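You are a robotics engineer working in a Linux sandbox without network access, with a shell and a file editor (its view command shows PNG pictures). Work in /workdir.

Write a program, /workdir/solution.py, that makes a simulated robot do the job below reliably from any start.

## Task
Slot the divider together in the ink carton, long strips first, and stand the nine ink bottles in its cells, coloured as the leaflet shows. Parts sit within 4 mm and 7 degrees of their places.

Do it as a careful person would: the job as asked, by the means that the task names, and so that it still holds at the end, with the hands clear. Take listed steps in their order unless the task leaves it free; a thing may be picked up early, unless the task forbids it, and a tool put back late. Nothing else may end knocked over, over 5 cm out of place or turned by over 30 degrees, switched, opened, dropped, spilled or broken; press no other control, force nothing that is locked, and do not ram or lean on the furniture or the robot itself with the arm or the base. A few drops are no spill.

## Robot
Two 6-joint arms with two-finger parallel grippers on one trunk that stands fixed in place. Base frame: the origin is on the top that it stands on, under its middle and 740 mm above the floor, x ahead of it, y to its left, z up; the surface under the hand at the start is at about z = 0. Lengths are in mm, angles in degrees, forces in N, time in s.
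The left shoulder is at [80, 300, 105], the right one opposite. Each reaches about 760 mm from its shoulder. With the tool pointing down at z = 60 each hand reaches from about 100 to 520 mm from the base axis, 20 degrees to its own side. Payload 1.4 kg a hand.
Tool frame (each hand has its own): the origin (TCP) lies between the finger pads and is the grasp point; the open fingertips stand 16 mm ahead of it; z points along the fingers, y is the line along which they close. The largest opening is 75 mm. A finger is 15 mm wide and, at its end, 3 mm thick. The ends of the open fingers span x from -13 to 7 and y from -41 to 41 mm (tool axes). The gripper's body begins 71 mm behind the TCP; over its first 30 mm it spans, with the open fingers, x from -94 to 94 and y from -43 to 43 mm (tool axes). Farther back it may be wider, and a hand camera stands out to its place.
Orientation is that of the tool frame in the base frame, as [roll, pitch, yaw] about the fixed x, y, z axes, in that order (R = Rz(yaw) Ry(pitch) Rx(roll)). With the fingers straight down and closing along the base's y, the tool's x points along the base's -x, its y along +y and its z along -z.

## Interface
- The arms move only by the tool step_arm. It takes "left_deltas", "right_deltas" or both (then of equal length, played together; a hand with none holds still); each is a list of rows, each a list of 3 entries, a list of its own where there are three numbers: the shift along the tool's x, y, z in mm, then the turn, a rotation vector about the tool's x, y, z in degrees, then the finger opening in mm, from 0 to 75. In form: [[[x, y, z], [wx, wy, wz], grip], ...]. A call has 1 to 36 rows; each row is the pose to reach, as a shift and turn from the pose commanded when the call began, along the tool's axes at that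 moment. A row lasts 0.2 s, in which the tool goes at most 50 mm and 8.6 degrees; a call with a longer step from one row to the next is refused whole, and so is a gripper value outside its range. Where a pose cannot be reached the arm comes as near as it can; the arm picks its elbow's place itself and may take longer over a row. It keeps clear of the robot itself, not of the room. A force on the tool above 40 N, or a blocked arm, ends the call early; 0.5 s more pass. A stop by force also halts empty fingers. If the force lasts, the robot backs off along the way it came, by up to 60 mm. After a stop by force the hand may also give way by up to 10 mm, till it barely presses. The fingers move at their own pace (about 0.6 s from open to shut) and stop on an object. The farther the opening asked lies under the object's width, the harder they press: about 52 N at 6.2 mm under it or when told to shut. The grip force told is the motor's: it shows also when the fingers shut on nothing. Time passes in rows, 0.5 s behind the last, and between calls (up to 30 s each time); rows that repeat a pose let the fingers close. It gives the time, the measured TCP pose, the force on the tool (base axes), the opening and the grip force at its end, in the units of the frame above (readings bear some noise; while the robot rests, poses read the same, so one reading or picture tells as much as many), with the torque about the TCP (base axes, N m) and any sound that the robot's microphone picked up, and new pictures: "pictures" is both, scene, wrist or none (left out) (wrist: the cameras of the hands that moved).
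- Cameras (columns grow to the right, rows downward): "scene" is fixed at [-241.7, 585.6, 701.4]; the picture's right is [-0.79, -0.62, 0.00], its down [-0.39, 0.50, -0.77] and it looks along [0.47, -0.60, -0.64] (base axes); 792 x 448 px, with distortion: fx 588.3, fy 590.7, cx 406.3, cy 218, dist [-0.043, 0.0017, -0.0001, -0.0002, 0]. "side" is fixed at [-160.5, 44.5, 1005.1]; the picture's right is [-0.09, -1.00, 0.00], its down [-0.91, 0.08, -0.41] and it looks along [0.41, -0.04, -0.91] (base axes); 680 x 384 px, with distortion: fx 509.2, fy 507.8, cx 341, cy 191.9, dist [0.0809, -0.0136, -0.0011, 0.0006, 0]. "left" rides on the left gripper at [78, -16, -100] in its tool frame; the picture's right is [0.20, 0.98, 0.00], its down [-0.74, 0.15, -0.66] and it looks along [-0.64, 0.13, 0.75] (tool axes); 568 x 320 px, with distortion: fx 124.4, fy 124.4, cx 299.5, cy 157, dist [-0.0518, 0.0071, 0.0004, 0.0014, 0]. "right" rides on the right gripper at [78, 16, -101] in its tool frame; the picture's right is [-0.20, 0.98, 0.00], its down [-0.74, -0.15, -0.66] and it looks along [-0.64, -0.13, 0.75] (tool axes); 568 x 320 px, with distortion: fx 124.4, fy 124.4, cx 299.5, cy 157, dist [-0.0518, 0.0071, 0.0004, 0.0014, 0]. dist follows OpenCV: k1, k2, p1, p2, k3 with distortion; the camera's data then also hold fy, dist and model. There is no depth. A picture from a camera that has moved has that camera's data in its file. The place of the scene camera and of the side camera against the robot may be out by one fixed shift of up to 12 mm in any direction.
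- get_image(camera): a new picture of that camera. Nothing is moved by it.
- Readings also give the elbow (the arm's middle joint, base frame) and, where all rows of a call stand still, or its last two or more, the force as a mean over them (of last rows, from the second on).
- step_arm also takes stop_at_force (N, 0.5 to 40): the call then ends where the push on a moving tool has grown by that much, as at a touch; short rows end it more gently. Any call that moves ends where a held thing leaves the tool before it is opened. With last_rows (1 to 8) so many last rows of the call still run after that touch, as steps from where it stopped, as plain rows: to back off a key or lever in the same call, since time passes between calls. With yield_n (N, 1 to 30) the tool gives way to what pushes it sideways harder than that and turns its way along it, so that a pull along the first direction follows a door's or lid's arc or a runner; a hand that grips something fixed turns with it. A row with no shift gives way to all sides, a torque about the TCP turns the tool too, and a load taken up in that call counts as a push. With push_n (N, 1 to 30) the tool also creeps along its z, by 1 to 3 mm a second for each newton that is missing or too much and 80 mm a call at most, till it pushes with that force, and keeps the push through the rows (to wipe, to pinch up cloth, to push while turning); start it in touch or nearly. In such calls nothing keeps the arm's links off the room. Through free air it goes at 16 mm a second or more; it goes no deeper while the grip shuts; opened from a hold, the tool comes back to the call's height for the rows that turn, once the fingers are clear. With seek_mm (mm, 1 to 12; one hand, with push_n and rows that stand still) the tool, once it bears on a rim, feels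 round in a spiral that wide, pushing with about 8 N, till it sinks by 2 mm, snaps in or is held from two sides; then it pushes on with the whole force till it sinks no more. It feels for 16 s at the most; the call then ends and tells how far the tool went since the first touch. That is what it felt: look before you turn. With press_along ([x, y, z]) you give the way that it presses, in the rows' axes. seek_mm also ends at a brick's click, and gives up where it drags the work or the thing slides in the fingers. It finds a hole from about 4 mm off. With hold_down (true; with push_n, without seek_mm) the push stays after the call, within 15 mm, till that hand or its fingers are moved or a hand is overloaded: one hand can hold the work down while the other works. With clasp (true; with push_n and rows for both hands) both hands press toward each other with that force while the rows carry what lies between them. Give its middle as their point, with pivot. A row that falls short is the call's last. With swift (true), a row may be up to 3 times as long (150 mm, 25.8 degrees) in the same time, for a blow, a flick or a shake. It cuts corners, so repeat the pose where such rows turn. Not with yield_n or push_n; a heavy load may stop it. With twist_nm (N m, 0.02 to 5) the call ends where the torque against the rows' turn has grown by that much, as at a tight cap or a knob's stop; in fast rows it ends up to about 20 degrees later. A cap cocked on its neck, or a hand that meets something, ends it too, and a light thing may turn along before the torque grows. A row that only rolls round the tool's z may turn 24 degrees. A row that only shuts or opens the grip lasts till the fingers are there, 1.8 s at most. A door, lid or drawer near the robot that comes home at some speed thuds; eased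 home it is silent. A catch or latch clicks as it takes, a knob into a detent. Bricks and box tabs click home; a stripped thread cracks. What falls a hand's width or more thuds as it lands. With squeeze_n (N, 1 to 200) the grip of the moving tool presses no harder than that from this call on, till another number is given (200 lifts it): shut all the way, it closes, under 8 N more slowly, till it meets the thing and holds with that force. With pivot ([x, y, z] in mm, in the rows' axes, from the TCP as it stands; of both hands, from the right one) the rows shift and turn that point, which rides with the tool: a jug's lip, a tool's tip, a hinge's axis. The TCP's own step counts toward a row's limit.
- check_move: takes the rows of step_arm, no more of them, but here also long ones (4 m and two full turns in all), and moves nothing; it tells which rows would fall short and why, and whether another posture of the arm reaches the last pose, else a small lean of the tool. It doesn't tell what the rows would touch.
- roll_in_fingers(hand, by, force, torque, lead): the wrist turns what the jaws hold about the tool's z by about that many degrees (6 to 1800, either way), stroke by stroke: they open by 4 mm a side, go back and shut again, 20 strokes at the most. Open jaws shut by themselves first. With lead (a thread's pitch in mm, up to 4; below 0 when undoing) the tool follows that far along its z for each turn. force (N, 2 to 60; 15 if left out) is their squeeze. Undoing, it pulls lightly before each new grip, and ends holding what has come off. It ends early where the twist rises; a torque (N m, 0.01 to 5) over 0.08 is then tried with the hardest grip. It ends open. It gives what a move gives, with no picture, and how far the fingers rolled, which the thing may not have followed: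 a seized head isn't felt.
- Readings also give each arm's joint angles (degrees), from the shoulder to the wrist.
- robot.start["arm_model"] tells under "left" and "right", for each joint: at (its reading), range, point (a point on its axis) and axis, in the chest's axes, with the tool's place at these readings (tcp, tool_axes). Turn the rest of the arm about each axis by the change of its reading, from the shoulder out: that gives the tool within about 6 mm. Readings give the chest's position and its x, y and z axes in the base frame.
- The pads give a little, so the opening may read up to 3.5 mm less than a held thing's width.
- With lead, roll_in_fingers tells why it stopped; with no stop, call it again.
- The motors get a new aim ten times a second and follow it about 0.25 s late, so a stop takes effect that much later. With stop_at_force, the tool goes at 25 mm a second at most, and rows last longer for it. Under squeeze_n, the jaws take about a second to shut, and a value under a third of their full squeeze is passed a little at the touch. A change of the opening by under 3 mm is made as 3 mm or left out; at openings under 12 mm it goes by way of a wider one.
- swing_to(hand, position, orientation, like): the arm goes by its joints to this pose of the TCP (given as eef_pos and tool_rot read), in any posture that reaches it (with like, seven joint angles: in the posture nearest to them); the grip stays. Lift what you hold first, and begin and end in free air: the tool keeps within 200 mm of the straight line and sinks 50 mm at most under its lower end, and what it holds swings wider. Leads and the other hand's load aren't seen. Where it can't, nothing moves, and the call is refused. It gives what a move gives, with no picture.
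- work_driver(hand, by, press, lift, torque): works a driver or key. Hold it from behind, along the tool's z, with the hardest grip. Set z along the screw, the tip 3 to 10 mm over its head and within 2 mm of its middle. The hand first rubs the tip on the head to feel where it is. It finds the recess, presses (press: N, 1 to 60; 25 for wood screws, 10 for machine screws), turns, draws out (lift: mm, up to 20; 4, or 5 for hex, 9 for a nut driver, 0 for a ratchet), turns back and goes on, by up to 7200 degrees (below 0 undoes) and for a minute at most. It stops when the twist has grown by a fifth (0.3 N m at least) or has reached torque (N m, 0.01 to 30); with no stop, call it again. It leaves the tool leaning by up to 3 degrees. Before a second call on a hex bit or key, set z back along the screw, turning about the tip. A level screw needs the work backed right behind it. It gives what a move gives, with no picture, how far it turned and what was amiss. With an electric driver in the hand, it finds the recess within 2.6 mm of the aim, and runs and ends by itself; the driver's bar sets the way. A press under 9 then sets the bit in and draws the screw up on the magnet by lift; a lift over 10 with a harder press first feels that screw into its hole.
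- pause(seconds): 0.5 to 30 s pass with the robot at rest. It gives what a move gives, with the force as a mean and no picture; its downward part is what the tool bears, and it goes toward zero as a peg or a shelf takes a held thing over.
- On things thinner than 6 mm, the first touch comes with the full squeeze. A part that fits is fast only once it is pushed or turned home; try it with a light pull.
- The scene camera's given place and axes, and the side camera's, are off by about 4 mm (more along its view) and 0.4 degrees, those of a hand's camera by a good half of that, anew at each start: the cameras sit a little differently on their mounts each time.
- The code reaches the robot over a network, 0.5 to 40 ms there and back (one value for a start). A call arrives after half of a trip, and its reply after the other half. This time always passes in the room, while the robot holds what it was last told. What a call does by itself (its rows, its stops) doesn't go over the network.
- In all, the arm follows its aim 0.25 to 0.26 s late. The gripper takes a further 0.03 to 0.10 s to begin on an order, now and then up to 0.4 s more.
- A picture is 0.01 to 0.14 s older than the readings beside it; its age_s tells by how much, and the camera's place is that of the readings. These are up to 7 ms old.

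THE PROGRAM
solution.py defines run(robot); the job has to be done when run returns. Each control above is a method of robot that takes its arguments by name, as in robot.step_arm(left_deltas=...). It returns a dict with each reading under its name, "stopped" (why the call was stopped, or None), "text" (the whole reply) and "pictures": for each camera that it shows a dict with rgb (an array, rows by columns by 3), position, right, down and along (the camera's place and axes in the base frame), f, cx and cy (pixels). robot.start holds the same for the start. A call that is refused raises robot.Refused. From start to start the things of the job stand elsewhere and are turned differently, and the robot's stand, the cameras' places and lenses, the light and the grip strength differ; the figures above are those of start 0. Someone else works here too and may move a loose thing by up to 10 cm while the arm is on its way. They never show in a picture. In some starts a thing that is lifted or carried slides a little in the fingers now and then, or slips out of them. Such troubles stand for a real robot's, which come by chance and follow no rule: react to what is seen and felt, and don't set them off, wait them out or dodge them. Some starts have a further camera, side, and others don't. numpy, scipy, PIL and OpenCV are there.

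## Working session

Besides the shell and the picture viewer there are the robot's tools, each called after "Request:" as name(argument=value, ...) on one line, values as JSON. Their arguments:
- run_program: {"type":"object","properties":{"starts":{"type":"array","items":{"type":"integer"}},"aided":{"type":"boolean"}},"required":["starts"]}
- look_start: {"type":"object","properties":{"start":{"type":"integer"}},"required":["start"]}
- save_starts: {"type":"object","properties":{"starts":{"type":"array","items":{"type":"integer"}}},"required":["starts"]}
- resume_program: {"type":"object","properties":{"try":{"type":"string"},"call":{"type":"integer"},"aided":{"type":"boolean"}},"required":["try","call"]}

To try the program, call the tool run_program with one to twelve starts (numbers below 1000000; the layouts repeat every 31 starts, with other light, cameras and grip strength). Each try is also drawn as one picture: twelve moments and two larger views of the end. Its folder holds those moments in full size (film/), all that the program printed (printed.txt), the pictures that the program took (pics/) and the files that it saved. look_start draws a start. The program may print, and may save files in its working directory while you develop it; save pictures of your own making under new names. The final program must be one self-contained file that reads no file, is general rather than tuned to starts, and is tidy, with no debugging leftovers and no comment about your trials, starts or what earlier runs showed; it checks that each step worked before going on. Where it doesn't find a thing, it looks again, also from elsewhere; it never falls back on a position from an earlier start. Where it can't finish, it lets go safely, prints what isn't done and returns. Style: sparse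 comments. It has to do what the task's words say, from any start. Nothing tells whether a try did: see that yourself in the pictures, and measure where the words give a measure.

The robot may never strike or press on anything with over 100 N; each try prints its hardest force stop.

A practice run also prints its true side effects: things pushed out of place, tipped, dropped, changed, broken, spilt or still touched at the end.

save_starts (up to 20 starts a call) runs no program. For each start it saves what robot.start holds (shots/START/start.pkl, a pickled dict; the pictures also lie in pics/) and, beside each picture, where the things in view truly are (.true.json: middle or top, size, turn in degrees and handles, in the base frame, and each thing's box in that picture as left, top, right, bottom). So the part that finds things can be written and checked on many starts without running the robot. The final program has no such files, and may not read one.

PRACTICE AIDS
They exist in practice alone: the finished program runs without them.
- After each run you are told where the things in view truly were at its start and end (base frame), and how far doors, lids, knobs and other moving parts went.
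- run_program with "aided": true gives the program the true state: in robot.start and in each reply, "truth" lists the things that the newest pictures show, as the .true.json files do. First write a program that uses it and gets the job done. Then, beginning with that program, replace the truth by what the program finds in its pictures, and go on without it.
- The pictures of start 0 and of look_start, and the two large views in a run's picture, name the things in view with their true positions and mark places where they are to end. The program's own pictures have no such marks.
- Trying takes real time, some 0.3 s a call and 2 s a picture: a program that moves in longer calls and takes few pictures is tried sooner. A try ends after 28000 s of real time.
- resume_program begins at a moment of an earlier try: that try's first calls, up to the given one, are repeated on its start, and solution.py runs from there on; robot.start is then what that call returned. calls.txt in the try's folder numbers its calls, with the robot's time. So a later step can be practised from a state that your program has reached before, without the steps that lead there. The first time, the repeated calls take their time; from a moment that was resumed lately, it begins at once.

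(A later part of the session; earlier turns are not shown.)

Request:
run_program(starts=[214,220,222,224,227,221], aided=true)

```text
start 214: the program ran to its end; ended at 1351 s after 558 calls; force stops 0; side effects: none; picture: runs/029_start214/film.png
truly, at the start (base frame, mm): ink carton middle [414.0, -388.0, 25.0], turned 177.0 degrees; long divider strip middle [261.0, -140.0, 33.0], turned -79.0 degrees; short divider strip middle [347.0, -123.0, 33.0], turned -79.0 degrees; long divider strip middle [304.0, -131.0, 33.0], turned -79.0 degrees; short divider strip middle [390.0, -114.0, 33.0], turned -79.0 degrees; red ink bottle middle [110.0, -511.0, 40.0], turned -149.0 degrees; green ink bottle middle [273.0, -361.0, 40.0], turned -49.0 degrees; blue ink bottle middle [296.0, -691.0, 40.0], turned 57.0 degrees; green ink bottle middle [409.0, -527.0, 40.0], turned -78.0 degrees; yellow ink bottle middle [357.0, -614.0, 40.0], turned -77.0 degrees; green ink bottle middle [149.0, -364.0, 40.0], turned 92.0 degrees; blue ink bottle middle [265.0, -272.0, 40.0], turned 148.0 degrees; green ink bottle middle [478.0, -539.0, 40.0], turned 69.0 degrees; red ink bottle middle [225.0, -572.0, 40.0], turned 174.0 degrees; blue plug middle [404.0, 238.0, 7.0], turned -90.0 degrees; blue plug middle [404.0, 152.0, 7.0], turned -90.0 degrees
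truly, at the end (base frame, mm): ink carton middle [361.0, -591.0, 54.0], turned 134.0 degrees; long divider strip middle [347.0, -606.0, 64.0], turned 134.0 degrees; short divider strip middle [343.0, -572.0, 54.0], turned 46.0 degrees; long divider strip middle [376.0, -575.0, 43.0], turned 134.0 degrees; short divider strip middle [379.0, -610.0, 54.0], turned 46.0 degrees; red ink bottle middle [110.0, -511.0, 40.0], turned -149.0 degrees; green ink bottle middle [397.0, -554.0, 49.0], turned -75.0 degrees; blue ink bottle middle [288.0, -697.0, 40.0], turned 63.0 degrees; green ink bottle middle [254.0, -628.0, 19.0], turned 32.0 degrees; yellow ink bottle middle [335.0, -658.0, 20.0], turned -40.0 degrees; green ink bottle middle [149.0, -364.0, 40.0], turned 92.0 degrees; blue ink bottle middle [358.0, -514.0, 49.0], turned 103.0 degrees; green ink bottle middle [488.0, -598.0, 19.0], turned -4.0 degrees; red ink bottle middle [430.0, -589.0, 50.0], turned -179.0 degrees; blue lead middle [291.0, 195.0, 3.0]; blue plug middle [404.0, 238.0, 7.0], turned -90.0 degrees
Not done: 0 of the 4 strips and 6 of the 9 bottles are not in place (FORCED: the held thing left the tool; the green bottle is not in its seat; the way to the green bottle is no longer free; the green is no longer there; the carton is no longer there; the carton, the stand or the leaflet is nowhere to be seen).
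worst long 2: 39.1 mm 27 deg | short 2: 29.0 mm 26 deg | bottle 9: 257.6 mm 92 deg
real time 1869 s, 208 pictures

start 220: the program ran to its end; ended at 1104 s after 652 calls; force stops 0; side effects: none; picture: runs/029_start220/film.png
truly, at the start (base frame, mm): ink carton middle [399.0, -240.0, 25.0], turned 79.0 degrees; long divider strip middle [260.0, -18.0, 33.0], turned -109.0 degrees; short divider strip middle [343.0, -46.0, 33.0], turned -109.0 degrees; long divider strip middle [302.0, -32.0, 33.0], turned -109.0 degrees; short divider strip middle [385.0, -61.0, 33.0], turned -109.0 degrees; red ink bottle middle [218.0, -187.0, 40.0], turned -35.0 degrees; green ink bottle middle [337.0, -526.0, 40.0], turned 3.0 degrees; blue ink bottle middle [208.0, -359.0, 40.0], turned -175.0 degrees; green ink bottle middle [364.0, -375.0, 40.0], turned 89.0 degrees; yellow ink bottle middle [443.0, -452.0, 40.0], turned 0.0 degrees; green ink bottle middle [202.0, -462.0, 40.0], turned 177.0 degrees; blue ink bottle middle [282.0, -448.0, 40.0], turned 157.0 degrees; green ink bottle middle [572.0, -566.0, 40.0], turned -157.0 degrees; red ink bottle middle [316.0, -599.0, 40.0], turned 2.0 degrees; blue plug middle [404.0, 252.0, 7.0], turned -90.0 degrees; blue plug middle [404.0, 338.0, 7.0], turned -90.0 degrees
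truly, at the end (base frame, mm): ink carton middle [381.0, -240.0, 25.0], turned 81.0 degrees; long divider strip middle [403.0, -244.0, 25.0], turned -98.0 degrees; short divider strip middle [376.0, -266.0, 25.0], turned 171.0 degrees; long divider strip middle [357.0, -237.0, 25.0], turned -98.0 degrees; short divider strip middle [384.0, -215.0, 25.0], turned 171.0 degrees; red ink bottle middle [342.0, -181.0, 43.0], turned -28.0 degrees; green ink bottle middle [385.0, -189.0, 43.0], turned 68.0 degrees; blue ink bottle middle [327.0, -287.0, 43.0], turned -122.0 degrees; green ink bottle middle [335.0, -233.0, 43.0], turned 139.0 degrees; yellow ink bottle middle [379.0, -240.0, 43.0], turned 21.0 degrees; green ink bottle middle [371.0, -292.0, 43.0], turned -119.0 degrees; blue ink bottle middle [433.0, -197.0, 43.0], turned 166.0 degrees; green ink bottle middle [425.0, -245.0, 43.0], turned -120.0 degrees; red ink bottle middle [418.0, -299.0, 43.0], turned 56.0 degrees; blue lead middle [291.0, 295.0, 3.0]; blue plug middle [404.0, 338.0, 7.0], turned -90.0 degrees
Done: the divider is built and the nine bottles stand in their cells.
worst long 2: 1.3 mm 0 deg | short 2: 1.6 mm 1 deg | bottle 9: 4.5 mm 0 deg
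real time 1394 s, 227 pictures

start 222: the program ran to its end; ended at 1049 s after 706 calls; force stops 0; side effects: none; picture: runs/029_start222/film.png
truly, at the start (base frame, mm): ink carton middle [423.0, -256.0, 25.0], turned -80.0 degrees; long divider strip middle [310.0, -58.0, 33.0], turned -99.0 degrees; short divider strip middle [397.0, -71.0, 33.0], turned -99.0 degrees; long divider strip middle [354.0, -64.0, 33.0], turned -99.0 degrees; short divider strip middle [441.0, -78.0, 33.0], turned -99.0 degrees; red ink bottle middle [233.0, -428.0, 40.0], turned 109.0 degrees; green ink bottle middle [241.0, -33.0, 40.0], turned 11.0 degrees; blue ink bottle middle [468.0, -406.0, 40.0], turned 131.0 degrees; green ink bottle middle [479.0, -490.0, 40.0], turned -139.0 degrees; yellow ink bottle middle [350.0, -419.0, 40.0], turned -34.0 degrees; green ink bottle middle [296.0, -252.0, 40.0], turned 172.0 degrees; blue ink bottle middle [214.0, -334.0, 40.0], turned 126.0 degrees; green ink bottle middle [584.0, -593.0, 40.0], turned -39.0 degrees; red ink bottle middle [324.0, -575.0, 40.0], turned -104.0 degrees; blue plug middle [404.0, 252.0, 7.0], turned -90.0 degrees; blue plug middle [404.0, 338.0, 7.0], turned -90.0 degrees
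truly, at the end (base frame, mm): ink carton middle [414.0, -264.0, 25.0], turned -79.0 degrees; long divider strip middle [392.0, -268.0, 25.0], turned 99.0 degrees; short divider strip middle [410.0, -238.0, 25.0], turned -170.0 degrees; long divider strip middle [437.0, -260.0, 25.0], turned 100.0 degrees; short divider strip middle [419.0, -290.0, 25.0], turned -169.0 degrees; red ink bottle middle [357.0, -222.0, 43.0], turned -17.0 degrees; green ink bottle middle [423.0, -316.0, 43.0], turned -50.0 degrees; blue ink bottle middle [450.0, -204.0, 43.0], turned 158.0 degrees; green ink bottle middle [406.0, -212.0, 43.0], turned -97.0 degrees; yellow ink bottle middle [414.0, -265.0, 43.0], turned -3.0 degrees; green ink bottle middle [461.0, -257.0, 43.0], turned 172.0 degrees; blue ink bottle middle [376.0, -324.0, 43.0], turned 169.0 degrees; green ink bottle middle [367.0, -273.0, 43.0], turned 2.0 degrees; red ink bottle middle [470.0, -307.0, 43.0], turned -61.0 degrees; blue lead middle [291.0, 295.0, 3.0]; blue plug middle [404.0, 338.0, 7.0], turned -90.0 degrees
Done: the divider is built and the nine bottles stand in their cells.
worst long 2: 1.2 mm 0 deg | short 2: 1.1 mm 0 deg | bottle 9: 2.3 mm 0 deg
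real time 1279 s, 224 pictures

start 224: the program ran to its end; ended at 1102 s after 741 calls; force stops 0; side effects: none; picture: runs/029_start224/film.png
truly, at the start (base frame, mm): ink carton middle [229.0, -291.0, 25.0], turned 22.0 degrees; long divider strip middle [204.0, -93.0, 33.0], turned -66.0 degrees; short divider strip middle [285.0, -57.0, 33.0], turned -66.0 degrees; long divider strip middle [244.0, -75.0, 33.0], turned -66.0 degrees; short divider strip middle [325.0, -39.0, 33.0], turned -66.0 degrees; red ink bottle middle [353.0, -457.0, 40.0], turned 37.0 degrees; green ink bottle middle [287.0, -460.0, 40.0], turned -177.0 degrees; blue ink bottle middle [255.0, -536.0, 40.0], turned -68.0 degrees; green ink bottle middle [462.0, -408.0, 40.0], turned 71.0 degrees; yellow ink bottle middle [502.0, -577.0, 40.0], turned 42.0 degrees; green ink bottle middle [73.0, -450.0, 40.0], turned -157.0 degrees; blue ink bottle middle [431.0, -240.0, 40.0], turned 135.0 degrees; green ink bottle middle [373.0, -323.0, 40.0], turned -112.0 degrees; red ink bottle middle [286.0, -679.0, 40.0], turned -130.0 degrees; blue plug middle [354.0, 288.0, 7.0], turned -90.0 degrees; blue plug middle [354.0, 202.0, 7.0], turned -90.0 degrees
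truly, at the end (base frame, mm): ink carton middle [229.0, -284.0, 25.0], turned 19.0 degrees; long divider strip middle [236.0, -306.0, 25.0], turned -162.0 degrees; short divider strip middle [203.0, -292.0, 25.0], turned 108.0 degrees; long divider strip middle [221.0, -261.0, 25.0], turned -162.0 degrees; short divider strip middle [254.0, -276.0, 25.0], turned 109.0 degrees; red ink bottle middle [264.0, -223.0, 43.0], turned 89.0 degrees; green ink bottle middle [176.0, -299.0, 43.0], turned -170.0 degrees; blue ink bottle middle [162.0, -258.0, 43.0], turned -16.0 degrees; green ink bottle middle [244.0, -327.0, 43.0], turned -46.0 degrees; yellow ink bottle middle [229.0, -283.0, 43.0], turned 33.0 degrees; green ink bottle middle [279.0, -267.0, 43.0], turned -45.0 degrees; blue ink bottle middle [296.0, -311.0, 43.0], turned 140.0 degrees; green ink bottle middle [214.0, -240.0, 43.0], turned -108.0 degrees; red ink bottle middle [194.0, -347.0, 43.0], turned -123.0 degrees; blue lead middle [241.0, 245.0, 3.0]; blue plug middle [354.0, 288.0, 7.0], turned -90.0 degrees
Done: the divider is built and the nine bottles stand in their cells.
worst long 2: 0.9 mm 0 deg | short 2: 1.1 mm 0 deg | bottle 9: 3.7 mm 0 deg
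real time 1463 s, 269 pictures

start 227: the program ran to its end; ended at 692 s after 486 calls; force stops 0; side effects: none; picture: runs/029_start227/film.png
truly, at the start (base frame, mm): ink carton middle [316.0, -272.0, 25.0], turned -89.0 degrees; long divider strip middle [313.0, -28.0, 33.0], turned -99.0 degrees; short divider strip middle [400.0, -42.0, 33.0], turned -99.0 degrees; long divider strip middle [357.0, -35.0, 33.0], turned -99.0 degrees; short divider strip middle [443.0, -49.0, 33.0], turned -99.0 degrees; red ink bottle middle [484.0, -421.0, 40.0], turned -85.0 degrees; green ink bottle middle [102.0, -503.0, 40.0], turned 11.0 degrees; blue ink bottle middle [189.0, -304.0, 40.0], turned -111.0 degrees; green ink bottle middle [482.0, -284.0, 40.0], turned 114.0 degrees; yellow ink bottle middle [346.0, -567.0, 40.0], turned -37.0 degrees; green ink bottle middle [232.0, -119.0, 40.0], turned -179.0 degrees; blue ink bottle middle [191.0, -504.0, 40.0], turned -145.0 degrees; green ink bottle middle [427.0, -543.0, 40.0], turned 148.0 degrees; red ink bottle middle [315.0, -489.0, 40.0], turned -8.0 degrees; blue plug middle [404.0, 252.0, 7.0], turned -90.0 degrees; blue plug middle [404.0, 338.0, 7.0], turned -90.0 degrees
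truly, at the end (base frame, mm): ink carton middle [319.0, -276.0, 25.0], turned -91.0 degrees; long divider strip middle [296.0, -276.0, 25.0], turned -92.0 degrees; short divider strip middle [320.0, -250.0, 25.0], turned 179.0 degrees; long divider strip middle [343.0, -277.0, 25.0], turned -91.0 degrees; short divider strip middle [318.0, -302.0, 25.0], turned 179.0 degrees; red ink bottle middle [274.0, -223.0, 43.0], turned -55.0 degrees; green ink bottle middle [273.0, -275.0, 43.0], turned 88.0 degrees; blue ink bottle middle [368.0, -223.0, 43.0], turned -138.0 degrees; green ink bottle middle [367.0, -275.0, 43.0], turned 114.0 degrees; yellow ink bottle middle [319.0, -275.0, 43.0], turned 12.0 degrees; green ink bottle middle [322.0, -223.0, 43.0], turned 153.0 degrees; blue ink bottle middle [272.0, -327.0, 43.0], turned -116.0 degrees; green ink bottle middle [320.0, -328.0, 43.0], turned 177.0 degrees; red ink bottle middle [364.0, -330.0, 43.0], turned 26.0 degrees; blue lead middle [291.0, 295.0, 3.0]; blue plug middle [404.0, 338.0, 7.0], turned -90.0 degrees
Done: the divider is built and the nine bottles stand in their cells.
worst long 2: 0.8 mm 0 deg | short 2: 0.7 mm 0 deg | bottle 9: 2.2 mm 0 deg
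real time 829 s, 178 pictures

start 221: the program ran to its end; ended at 288 s after 203 calls; force stops 0; side effects: none; picture: runs/029_start221/film.png
truly, at the start (base frame, mm): ink carton middle [357.0, -236.0, 25.0], turned -86.0 degrees; long divider strip middle [222.0, -18.0, 33.0], turned -106.0 degrees; short divider strip middle [307.0, -42.0, 33.0], turned -106.0 degrees; long divider strip middle [264.0, -30.0, 33.0], turned -106.0 degrees; short divider strip middle [349.0, -54.0, 33.0], turned -106.0 degrees; red ink bottle middle [156.0, -258.0, 40.0], turned -165.0 degrees; green ink bottle middle [147.0, -487.0, 40.0], turned 117.0 degrees; blue ink bottle middle [217.0, -319.0, 40.0], turned -86.0 degrees; green ink bottle middle [445.0, -375.0, 40.0], turned 73.0 degrees; yellow ink bottle middle [370.0, -426.0, 40.0], turned 178.0 degrees; green ink bottle middle [228.0, -478.0, 40.0], turned -57.0 degrees; blue ink bottle middle [483.0, -561.0, 40.0], turned 155.0 degrees; green ink bottle middle [478.0, -179.0, 40.0], turned 173.0 degrees; red ink bottle middle [364.0, -506.0, 40.0], turned 72.0 degrees; blue plug middle [404.0, 252.0, 7.0], turned -90.0 degrees; blue plug middle [404.0, 338.0, 7.0], turned -90.0 degrees
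truly, at the end (base frame, mm): ink carton middle [404.0, -246.0, 25.0], turned -85.0 degrees; long divider strip middle [407.0, -245.0, 6.0], turned -85.0 degrees; short divider strip middle [290.0, -409.0, 21.0], turned -180.0 degrees; long divider strip middle [381.0, -248.0, 25.0], turned -86.0 degrees; short divider strip middle [349.0, -54.0, 33.0], turned -106.0 degrees; red ink bottle middle [156.0, -258.0, 40.0], turned -165.0 degrees; green ink bottle middle [147.0, -487.0, 40.0], turned 117.0 degrees; blue ink bottle middle [217.0, -319.0, 40.0], turned -86.0 degrees; green ink bottle middle [445.0, -375.0, 40.0], turned 73.0 degrees; yellow ink bottle middle [370.0, -426.0, 40.0], turned 178.0 degrees; green ink bottle middle [228.0, -478.0, 40.0], turned -57.0 degrees; blue ink bottle middle [483.0, -561.0, 40.0], turned 155.0 degrees; green ink bottle middle [491.0, -177.0, 40.0], turned 175.0 degrees; red ink bottle middle [364.0, -506.0, 40.0], turned 72.0 degrees; blue lead middle [291.0, 295.0, 3.0]; blue plug middle [404.0, 338.0, 7.0], turned -90.0 degrees
Not done: 2 of the 4 strips and 9 of the 9 bottles are not in place (the short strip does not go down).
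worst long 2: 27.9 mm 90 deg | short 2: 179.5 mm 0 deg | bottle 9: 282.9 mm 0 deg
real time 406 s, 74 pictures
```

```bash
cd /workdir; grep -n "PLAN\|NOTE\|DROP\|STOPPED\|CHECK\|SURVEY\|TRUE\|sound\|heard" runs/029_start214/trace.txt | cut -c1-230; cat /tmp/t5_5.txt
```

```text
17: 170 SURVEY [ 405.54 -389.09   -2.91] [ 318.11 -127.75  -78.75] [ 549.44 -415.36] [('bgrgygrgb', 1.0), ('bgrgygrgg', 0.4)] g2(265,-361)0.88 g2(401,-528)0.84 g2(470,-540)0.81 b2(258,-272)0.92 r2(216,-573)0.90 r2(102,-511)0.91 b2
18: 174 PLAN long  call 36 right cost 1.1 tilt 10 x -3 pick 180 place -0 way [-1. -0. -0.] angle 6 Thing [ 318.1 -127.7   -1.4]
74: 237 CHECK True pic 28 0.85
75: 238 PLAN long  call 75 right cost 0.7 tilt 10 x -3 pick 180 place -0 way [1. 0. 0.] angle 6 Thing [ 317.6 -128.2   -1.4]
120: 283 CHECK True pic 39 0.86
122: 284 CHECK True pic 40 0.85
123: 287 PLAN short  call 109 right cost 2.8 tilt 0 x -4 pick 180 place -90 way [-0. -1.  0.] angle 7 Thing [ 318.1 -128.2   -1.4]
169: 344 CHECK True pic 51 0.91
171: 345 CHECK True pic 52 0.69
173: 346 CHECK True pic 53 0.75
174: 350 PLAN short  call 145 right cost 2.9 tilt 0 x -4 pick 180 place -90 way [ 0.  1. -0.] angle 7 Thing [ 317.2 -125.3   -1.4]
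220: 406 CHECK True pic 64 0.93
221: 410 PLAN blue  call 179 right cost 0.7 tilt 12 x -1 pick -0 place -0 way [0. 1. 0.] angle 9 Thing [ 258.3 -272.4   -0. ]
263: 449 NOTE astray [-1.1 -1.   0. ]
267: 452 CHECK True pic 76 0.90 26 -1.8 -0.6 2.3
268: 456 PLAN green  call 210 right cost 0.8 tilt 12 x -1 pick -15 place -0 way [0. 1. 0.] angle 9 Thing [ 266.3 -361.5   -0. ]
312: 496 NOTE astray [ 1.  -0.8  0. ]
316: 499 CHECK True pic 88 0.80 24 0.4 -0.6 1.6
317: 503 PLAN red  call 243 right cost 0.9 tilt 22 x -2 pick -60 place 0 way [0. 1. 0.] angle 9 Thing [ 217.8 -572.7   -0. ]
371: 553 NOTE astray [-1.7 -0.5  0. ]
375: 556 CHECK True pic 102 0.81 21 -2.5 -0.0 1.7
376: 563 PLAN green  call 282 right cost 1.5 tilt 22 x -2 pick -30 place 0 way [-0. -1. -0.] angle 14 Thing [ 402.  -527.2    0. ]
392: 577 DROP in 3.8 s
396: 583    call 301 STOPPED FORCED: the held thing left the tool
397: 583 NOTE FORCED: the held thing left the tool
409: 705 SURVEY [ 403.05 -363.59   -2.65] [ 319.18 -126.27  -77.93] [ 549.44 -415.36] [('bgrgygrgb', 2.0), ('bgrgygrgg', 0.8)] g2(471,-538)0.86 r2(103,-511)0.93 b2(288,-691)0.88 y2(349,-614)0.90 g2(142,-364)0.87 g2(343,-453,LYING 
410: 705 TRUE fallen g(350.0 -454.0 20.0)t90
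412: 719 CHECK False pic 115 0.00 0 0.0 0.0 0.0
416: 732 CHECK False pic 116 0.00 0 -0.1 0.1 -0.0
419: 754 CHECK False pic 117 0.00 0 0.0 0.0 0.0
420: 756 NOTE the green bottle is not in its seat
421: 788 PLAN green ByBody call 327 right cost 4.9 tilt -72 x 8 pick 165 place 180 ASIDE [ 240.  -590.     2.1   20.     0. ] Fallen [ 343.  -452.5    3.1   19.8    0. ]
425: 825 NOTE the way to the green bottle is no longer free
426: 856 PLAN green ByBody call 329 right cost 8.4 tilt -72 x 8 pick 165 place 180 ASIDE [ 240.  -590.     2.1   20.     0. ] Fallen [ 343.6 -453.2    3.1   19.2    0. ]
430: 896 NOTE the way to the green bottle is no longer free
431: 945 PLAN green ByBody call 331 right cost 11.1 tilt -72 x 8 pick 165 place 180 ASIDE [ 240.  -590.     2.1   20.     0. ] Fallen [ 343.5 -453.4    3.1   18.9    0. ]
435: 983 NOTE the way to the green bottle is no longer free
436:1034 PLAN green ByBody call 333 right cost 10.9 tilt -54 x 7 pick 180 place 180 ASIDE [ 240.  -590.     2.1   20.     0. ] Fallen [ 343.1 -453.4    3.1   18.9    0. ]
444:1083 NOTE the green is no longer there
457:1181 SURVEY [ 403.06 -363.71   -2.67] [ 319.25 -126.56  -77.9 ] [ 549.44 -415.36] [('bgrgygrgb', 2.0), ('bgrgygrgg', 0.8)] g2(471,-539)0.86 r2(103,-511)0.93 b2(288,-691)0.95 y2(349,-614)0.91 g2(142,-364)0.89 g2(343,-454,LYING 
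458:1181 TRUE fallen g(350.0 -454.0 20.0)t90
459:1224 PLAN green ByBody call 358 right cost 9.5 tilt -54 x 7 pick 180 place 180 ASIDE [ 240.  -590.     2.1   20.     0. ] Fallen [ 342.8 -453.6    3.1   19.9    0. ]
503:1412 NOTE the carton is no longer there
523:1522 NOTE the carton, the stand or the leaflet is nowhere to be seen
543:1638 NOTE the carton, the stand or the leaflet is nowhere to be seen
564:1749 NOTE the carton, the stand or the leaflet is nowhere to be seen
586:1863 NOTE the carton, the stand or the leaflet is nowhere to be seen
5 0 10:NONE/99(0)
5 1
5 2
5 3
5 4
5 5 11:r50/3.4(-37)
5 6
5 7
5 8
5 9
5 10
5 11
5 12
5 13 10:r50/5.4(-37)
5 14
5 15
5 16
5 17
5 18
5 19
5 20
5 21
5 22
5 23
5 24
5 25 10:r 6*/8.4(-30)
5 26 11:r50/3.3(-37) 12:r50/3.2(-37)
5 27
5 28
5 29
5 30
```

View /workdir/runs/029_start214/film.png

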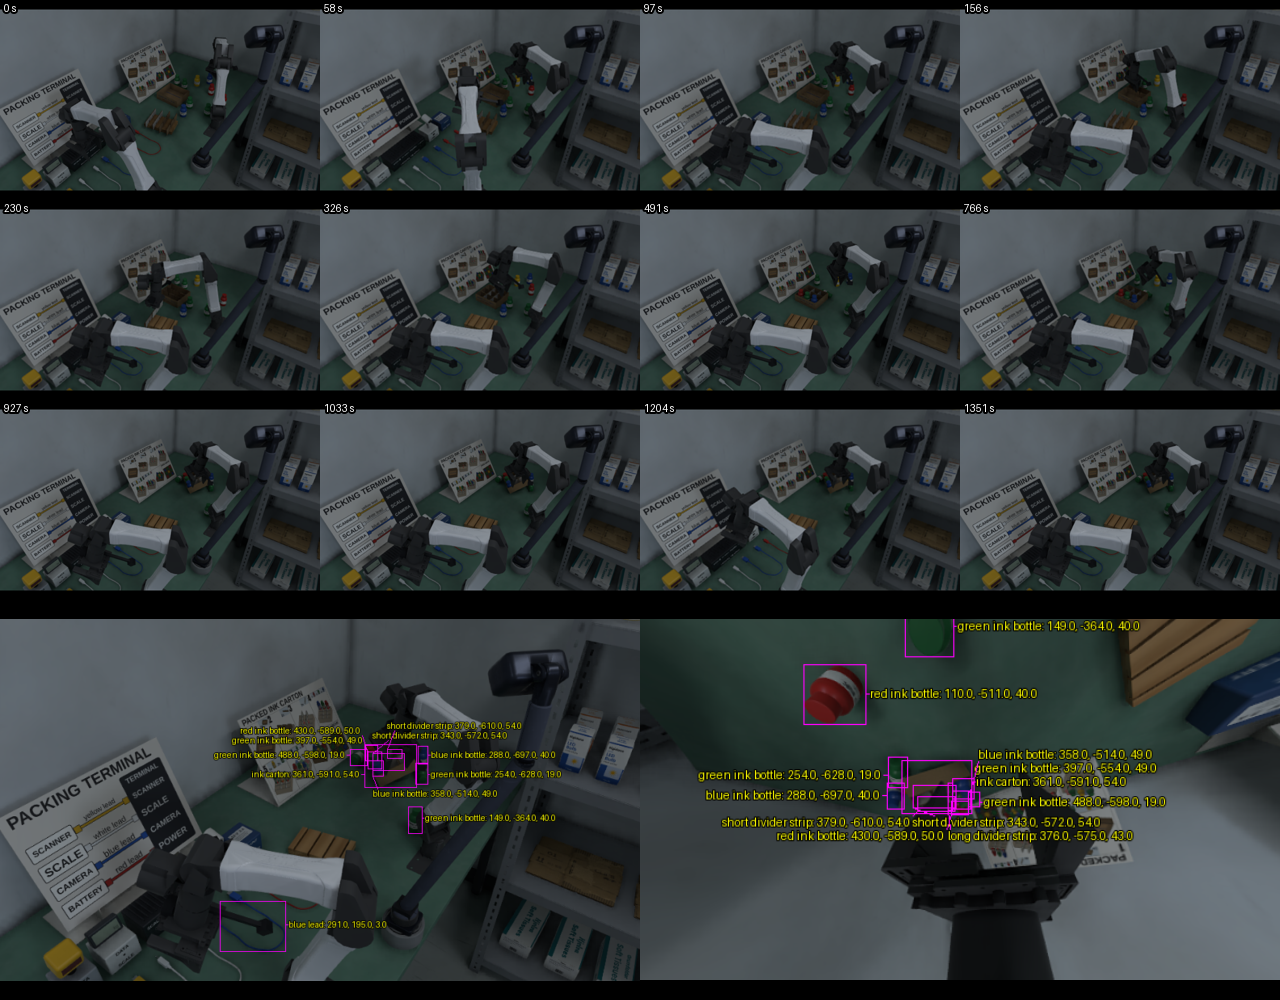

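```bash
cd /workdir; sed -n 421,444p runs/029_start214/trace.txt | cut -c1-200; echo ...; sed -n 459,503p runs/029_start214/trace.txt | cut -c1-200
```

```text
 788 PLAN green ByBody call 327 right cost 4.9 tilt -72 x 8 pick 165 place 180 ASIDE [ 240.  -590.     2.1   20.     0. ] Fallen [ 343.  -452.5    3.1   19.8    0. ]
 804       go#328 rows 14 err 0.5 -1.7 -0.0 | -0.1 0.2 -0.2 -0.1 0.4 0.6 F -4.5 5.9 -3.1
 805   pic 118 green out 2.0 sup 0.95 n 55 surp 3 at 343.6 -453.5 178.2 19.5 0.5 | rel -91.9 1.1 1.5 0.2 0.4 165.5
 821       fallen? pic 118 green 331.7 -453.3 1.6 40.0 -40.0 0.82
 825 NOTE the way to the green bottle is no longer free
 856 PLAN green ByBody call 329 right cost 8.4 tilt -72 x 8 pick 165 place 180 ASIDE [ 240.  -590.     2.1   20.     0. ] Fallen [ 343.6 -453.2    3.1   19.2    0. ]
 870       go#330 rows 9 err 0.3 0.9 0.4 | 0.1 -0.2 0.2 -0.1 -0.2 -0.0 F -4.8 2.6 -2.3
 872   pic 119 green out 0.7 sup 0.90 n 54 surp 1 at 343.7 -453.5 177.6 19.1 1.1 | rel -92.8 -1.3 1.7 0.6 0.7 165.0
 894       fallen? pic 119 green 344.3 -453.3 178.4 20.0 0.0 0.87
 896 NOTE the way to the green bottle is no longer free
 945 PLAN green ByBody call 331 right cost 11.1 tilt -72 x 8 pick 165 place 180 ASIDE [ 240.  -590.     2.1   20.     0. ] Fallen [ 343.5 -453.4    3.1   18.9    0. ]
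 960       go#332 rows 9 err 1.7 -0.9 0.5 | 0.0 0.6 -0.8 0.4 -0.0 -0.0 F -6.1 4.4 -2.9
 961   pic 120 green out 0.5 sup 0.87 n 52 surp 1 at 343.1 -453.3 177.2 18.9 1.4 | rel -92.6 0.8 0.1 0.1 0.4 165.0
 983       fallen? pic 120 green 343.4 -453.9 179.2 20.0 0.0 0.87
 983 NOTE the way to the green bottle is no longer free
1034 PLAN green ByBody call 333 right cost 10.9 tilt -54 x 7 pick 180 place 180 ASIDE [ 240.  -590.     2.1   20.     0. ] Fallen [ 343.1 -453.4    3.1   18.9    0. ]
1049       go#334 rows 9 err -0.5 3.0 -1.3 | 0.2 0.4 -0.3 0.8 -0.3 0.1 F 0.1 -0.9 1.9
1050   pic 121 green out 0.9 sup 0.85 n 47 surp 1 at 343.8 -453.7 177.1 19.1 1.6 | rel -91.6 -3.4 3.7 -0.6 0.5 179.3
1061       fallen? pic 121 green 343.7 -453.5 179.6 20.0 0.0 0.84
1078       go#336 rows 7 err -0.9 0.1 -0.8 | 0.1 -0.1 0.2 -0.0 0.2 -0.5 F -0.4 0.0 2.6
1079   pic 122 green out 1.2 sup 0.66 n 27 surp 2 at 343.5 -453.9 176.8 19.3 1.6 | rel -18.8 -1.1 2.0 0.3 -1.0 -179.6
1079     steer 0.5 -1.2 1.1 1.5 0.6 0.2 0.4
1080       go#338 rows 5 err 0.1 0.7 -0.2 | -0.1 -0.1 0.2 -0.3 -0.4 -0.0 F 0.5 1.3 2.2
1083 NOTE the green is no longer there
...
1224 PLAN green ByBody call 358 right cost 9.5 tilt -54 x 7 pick 180 place 180 ASIDE [ 240.  -590.     2.1   20.     0. ] Fallen [ 342.8 -453.6    3.1   19.9    0. ]
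1236       go#359 rows 8 err -0.0 0.8 -2.9 | 0.3 0.5 -0.0 0.2 0.3 -0.1 F 1.2 1.1 3.2
1237   pic 132 green out 1.0 sup 0.89 n 49 surp 2 at 342.4 -454.1 177.2 20.1 0.3 | rel -87.6 -2.3 0.7 -1.0 0.8 179.7
1245       fallen? pic 132 green 316.7 -450.8 172.4 40.0 40.0 0.89
1254       go#361 rows 7 err -1.5 0.6 -1.2 | -0.2 0.1 0.0 0.3 -0.1 0.4 F -0.3 0.1 2.0
1255   pic 133 green out 0.4 sup 0.72 n 29 surp 1 at 342.4 -453.6 176.8 20.0 0.7 | rel -18.3 0.1 2.0 -0.3 -0.5 179.5
1255     steer 0.7 -1.7 -0.1 2.0 -0.3 0.2 -0.5
1255       go#363 rows 5 err -0.0 1.1 -0.1 | 0.1 -0.1 0.1 -0.0 -0.0 0.0 F -1.3 -0.8 3.4
1257   pic 134 green out 0.6 sup 0.44 n 12 surp 0 at 342.8 -453.5 177.1 20.0 0.7 | rel -0.0 -1.1 0.5 -0.1 0.2 -180.0
1258       go#365 rows 1 err 0.7 -0.2 0.3 | 0.1 -0.0 0.0 -0.2 0.1 -0.1 F -0.6 -0.3 2.2
1258     steer 0.5 0.2 0.2 0.1 0.1 -0.1 0.6
1265     grip (0.0,) 40.9
1265   pic 135 held 0.00 0.2 -0.2 1.1 0.1 -0.4 -0.0 w 40.9 SLID
1267       go#369 rows 5 err -10.2 3.3 -8.9 | 0.1 0.5 0.8 1.3 1.1 -0.2 F 0.4 -0.9 -8.4
1270       go#370 rows 8 err -8.9 1.7 -9.2 | 0.2 0.2 1.1 0.9 1.5 -0.3 F 0.9 -0.1 -7.7
1274       go#371 rows 12 err -10.1 8.1 -10.3 | 0.1 0.7 0.6 2.4 1.4 -0.7 F -2.9 6.3 -5.4
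1275   pic 136 held 0.00 0.1 -0.1 1.1 0.1 -0.3 0.0 w 40.9 SLID
1278       go#373 rows 8 err 9.0 -8.6 13.8 | -0.1 -0.7 -0.8 -2.2 -1.3 0.7 F 1.7 0.3 3.1
1279       go#374 rows 2 err 2.2 -2.5 3.6 | 0.0 -0.3 0.1 -0.9 -0.2 0.1 F -0.4 1.5 4.5
1281       go#375 rows 2 err 3.7 -4.9 7.0 | 0.0 -0.6 0.1 -1.7 -0.2 0.1 F 0.1 0.5 6.0
1281     lowered to 274.9 -638.2 53.2
1283     grip (62.0,) 61.9
1286       go#378 rows 7 err 2.1 0.6 3.5 | 0.0 -0.7 0.4 -0.8 -0.7 0.1 F 0.0 0.3 -4.5
1287       go#379 rows 5 err 3.1 0.0 3.6 | 0.1 -0.8 0.5 -1.1 -0.6 0.3 F 0.1 -1.1 -4.3
1292       fallen? pic 137 green 246.1 -629.8 118.4 20.0 0.0 0.88
1299       go#381 rows 10 err -0.2 -0.9 4.7 | -0.5 -0.8 -0.5 -0.0 -0.3 -0.1 F -0.3 -1.5 -2.7
1300       go#382 rows 1 err 1.4 -0.5 2.7 | 0.2 0.1 -0.6 0.2 -0.0 0.4 F -2.5 0.1 0.0
1300       go#383 rows 1 err 0.5 1.2 -0.1 | 0.5 0.4 -0.3 0.3 0.0 -0.1 F -0.1 -1.8 3.7
1303       go#388 rows 11 err 0.0 -2.3 -1.5 | -0.1 0.2 0.2 -0.3 -0.9 -0.0 F 1.7 1.2 4.0
1305       go#390 rows 10 err 0.2 0.3 3.6 | -0.0 -0.7 -0.3 -0.0 0.1 -0.0 F 2.0 0.1 -1.5
1307       go#392 rows 19 err -4.2 0.8 -5.0 | 0.4 0.3 0.8 0.4 1.2 -0.3 F 1.3 -0.9 0.5
1308       go#393 rows 11 err -1.2 2.2 -1.0 | 0.5 -0.5 0.6 -0.5 -0.2 0.5 F 1.2 -2.1 0.6
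1310       go#395 rows 10 err -0.2 1.0 -0.5 | 0.1 0.6 -0.3 0.2 0.1 0.3 F 1.0 -1.8 -2.8
1312       go#397 rows 18 err -0.1 -1.9 -1.0 | 0.3 -0.4 0.5 -0.6 0.7 -0.6 F 1.8 0.9 0.5
1333       fallen? pic 139 green 480.0 -597.2 -91.6 20.0 0.0 0.84
1373       go#398 rows 13 err -3.0 -2.7 0.8 | 0.1 -0.2 0.3 -0.5 -1.1 0.1 F -0.3 4.7 -5.8
1376       go#401 rows 24 err -3.9 3.1 -2.1 | -0.0 0.0 0.1 0.9 0.9 1.0 F -4.4 -1.7 -6.4
1380       go#404 rows 31 err 2.9 0.2 1.9 | -0.3 0.1 -0.2 -0.7 -0.5 -0.5 F -4.9 -1.8 -5.9
1383       go#406 rows 18 err -3.1 1.0 0.1 | 0.0 -0.5 0.2 0.3 0.6 -0.6 F 2.5 -1.1 2.8
1384       go#407 rows 14 err -3.0 3.0 -1.1 | 0.2 0.3 0.0 0.2 -1.0 1.0 F -1.1 -3.5 -6.4
1388       go#410 rows 24 err 5.1 -2.8 3.1 | -0.4 0.5 -0.7 -0.8 0.5 0.6 F -3.1 1.2 -4.7
1392       go#413 rows 31 err -2.9 2.3 -0.3 | 0.0 -0.0 -0.1 0.6 -0.8 -0.7 F -3.5 1.2 -6.0
1394       go#415 rows 18 err -2.0 -0.4 -2.3 | -0.1 -1.1 1.2 -0.8 0.4 0.0 F 1.1 0.9 2.9
1410       go#416 rows 9 err -0.3 1.3 -1.4 | 0.0 -0.3 0.7 -0.5 -0.3 0.3 F -7.7 -0.5 -5.6
1412 NOTE the carton is no longer there
```

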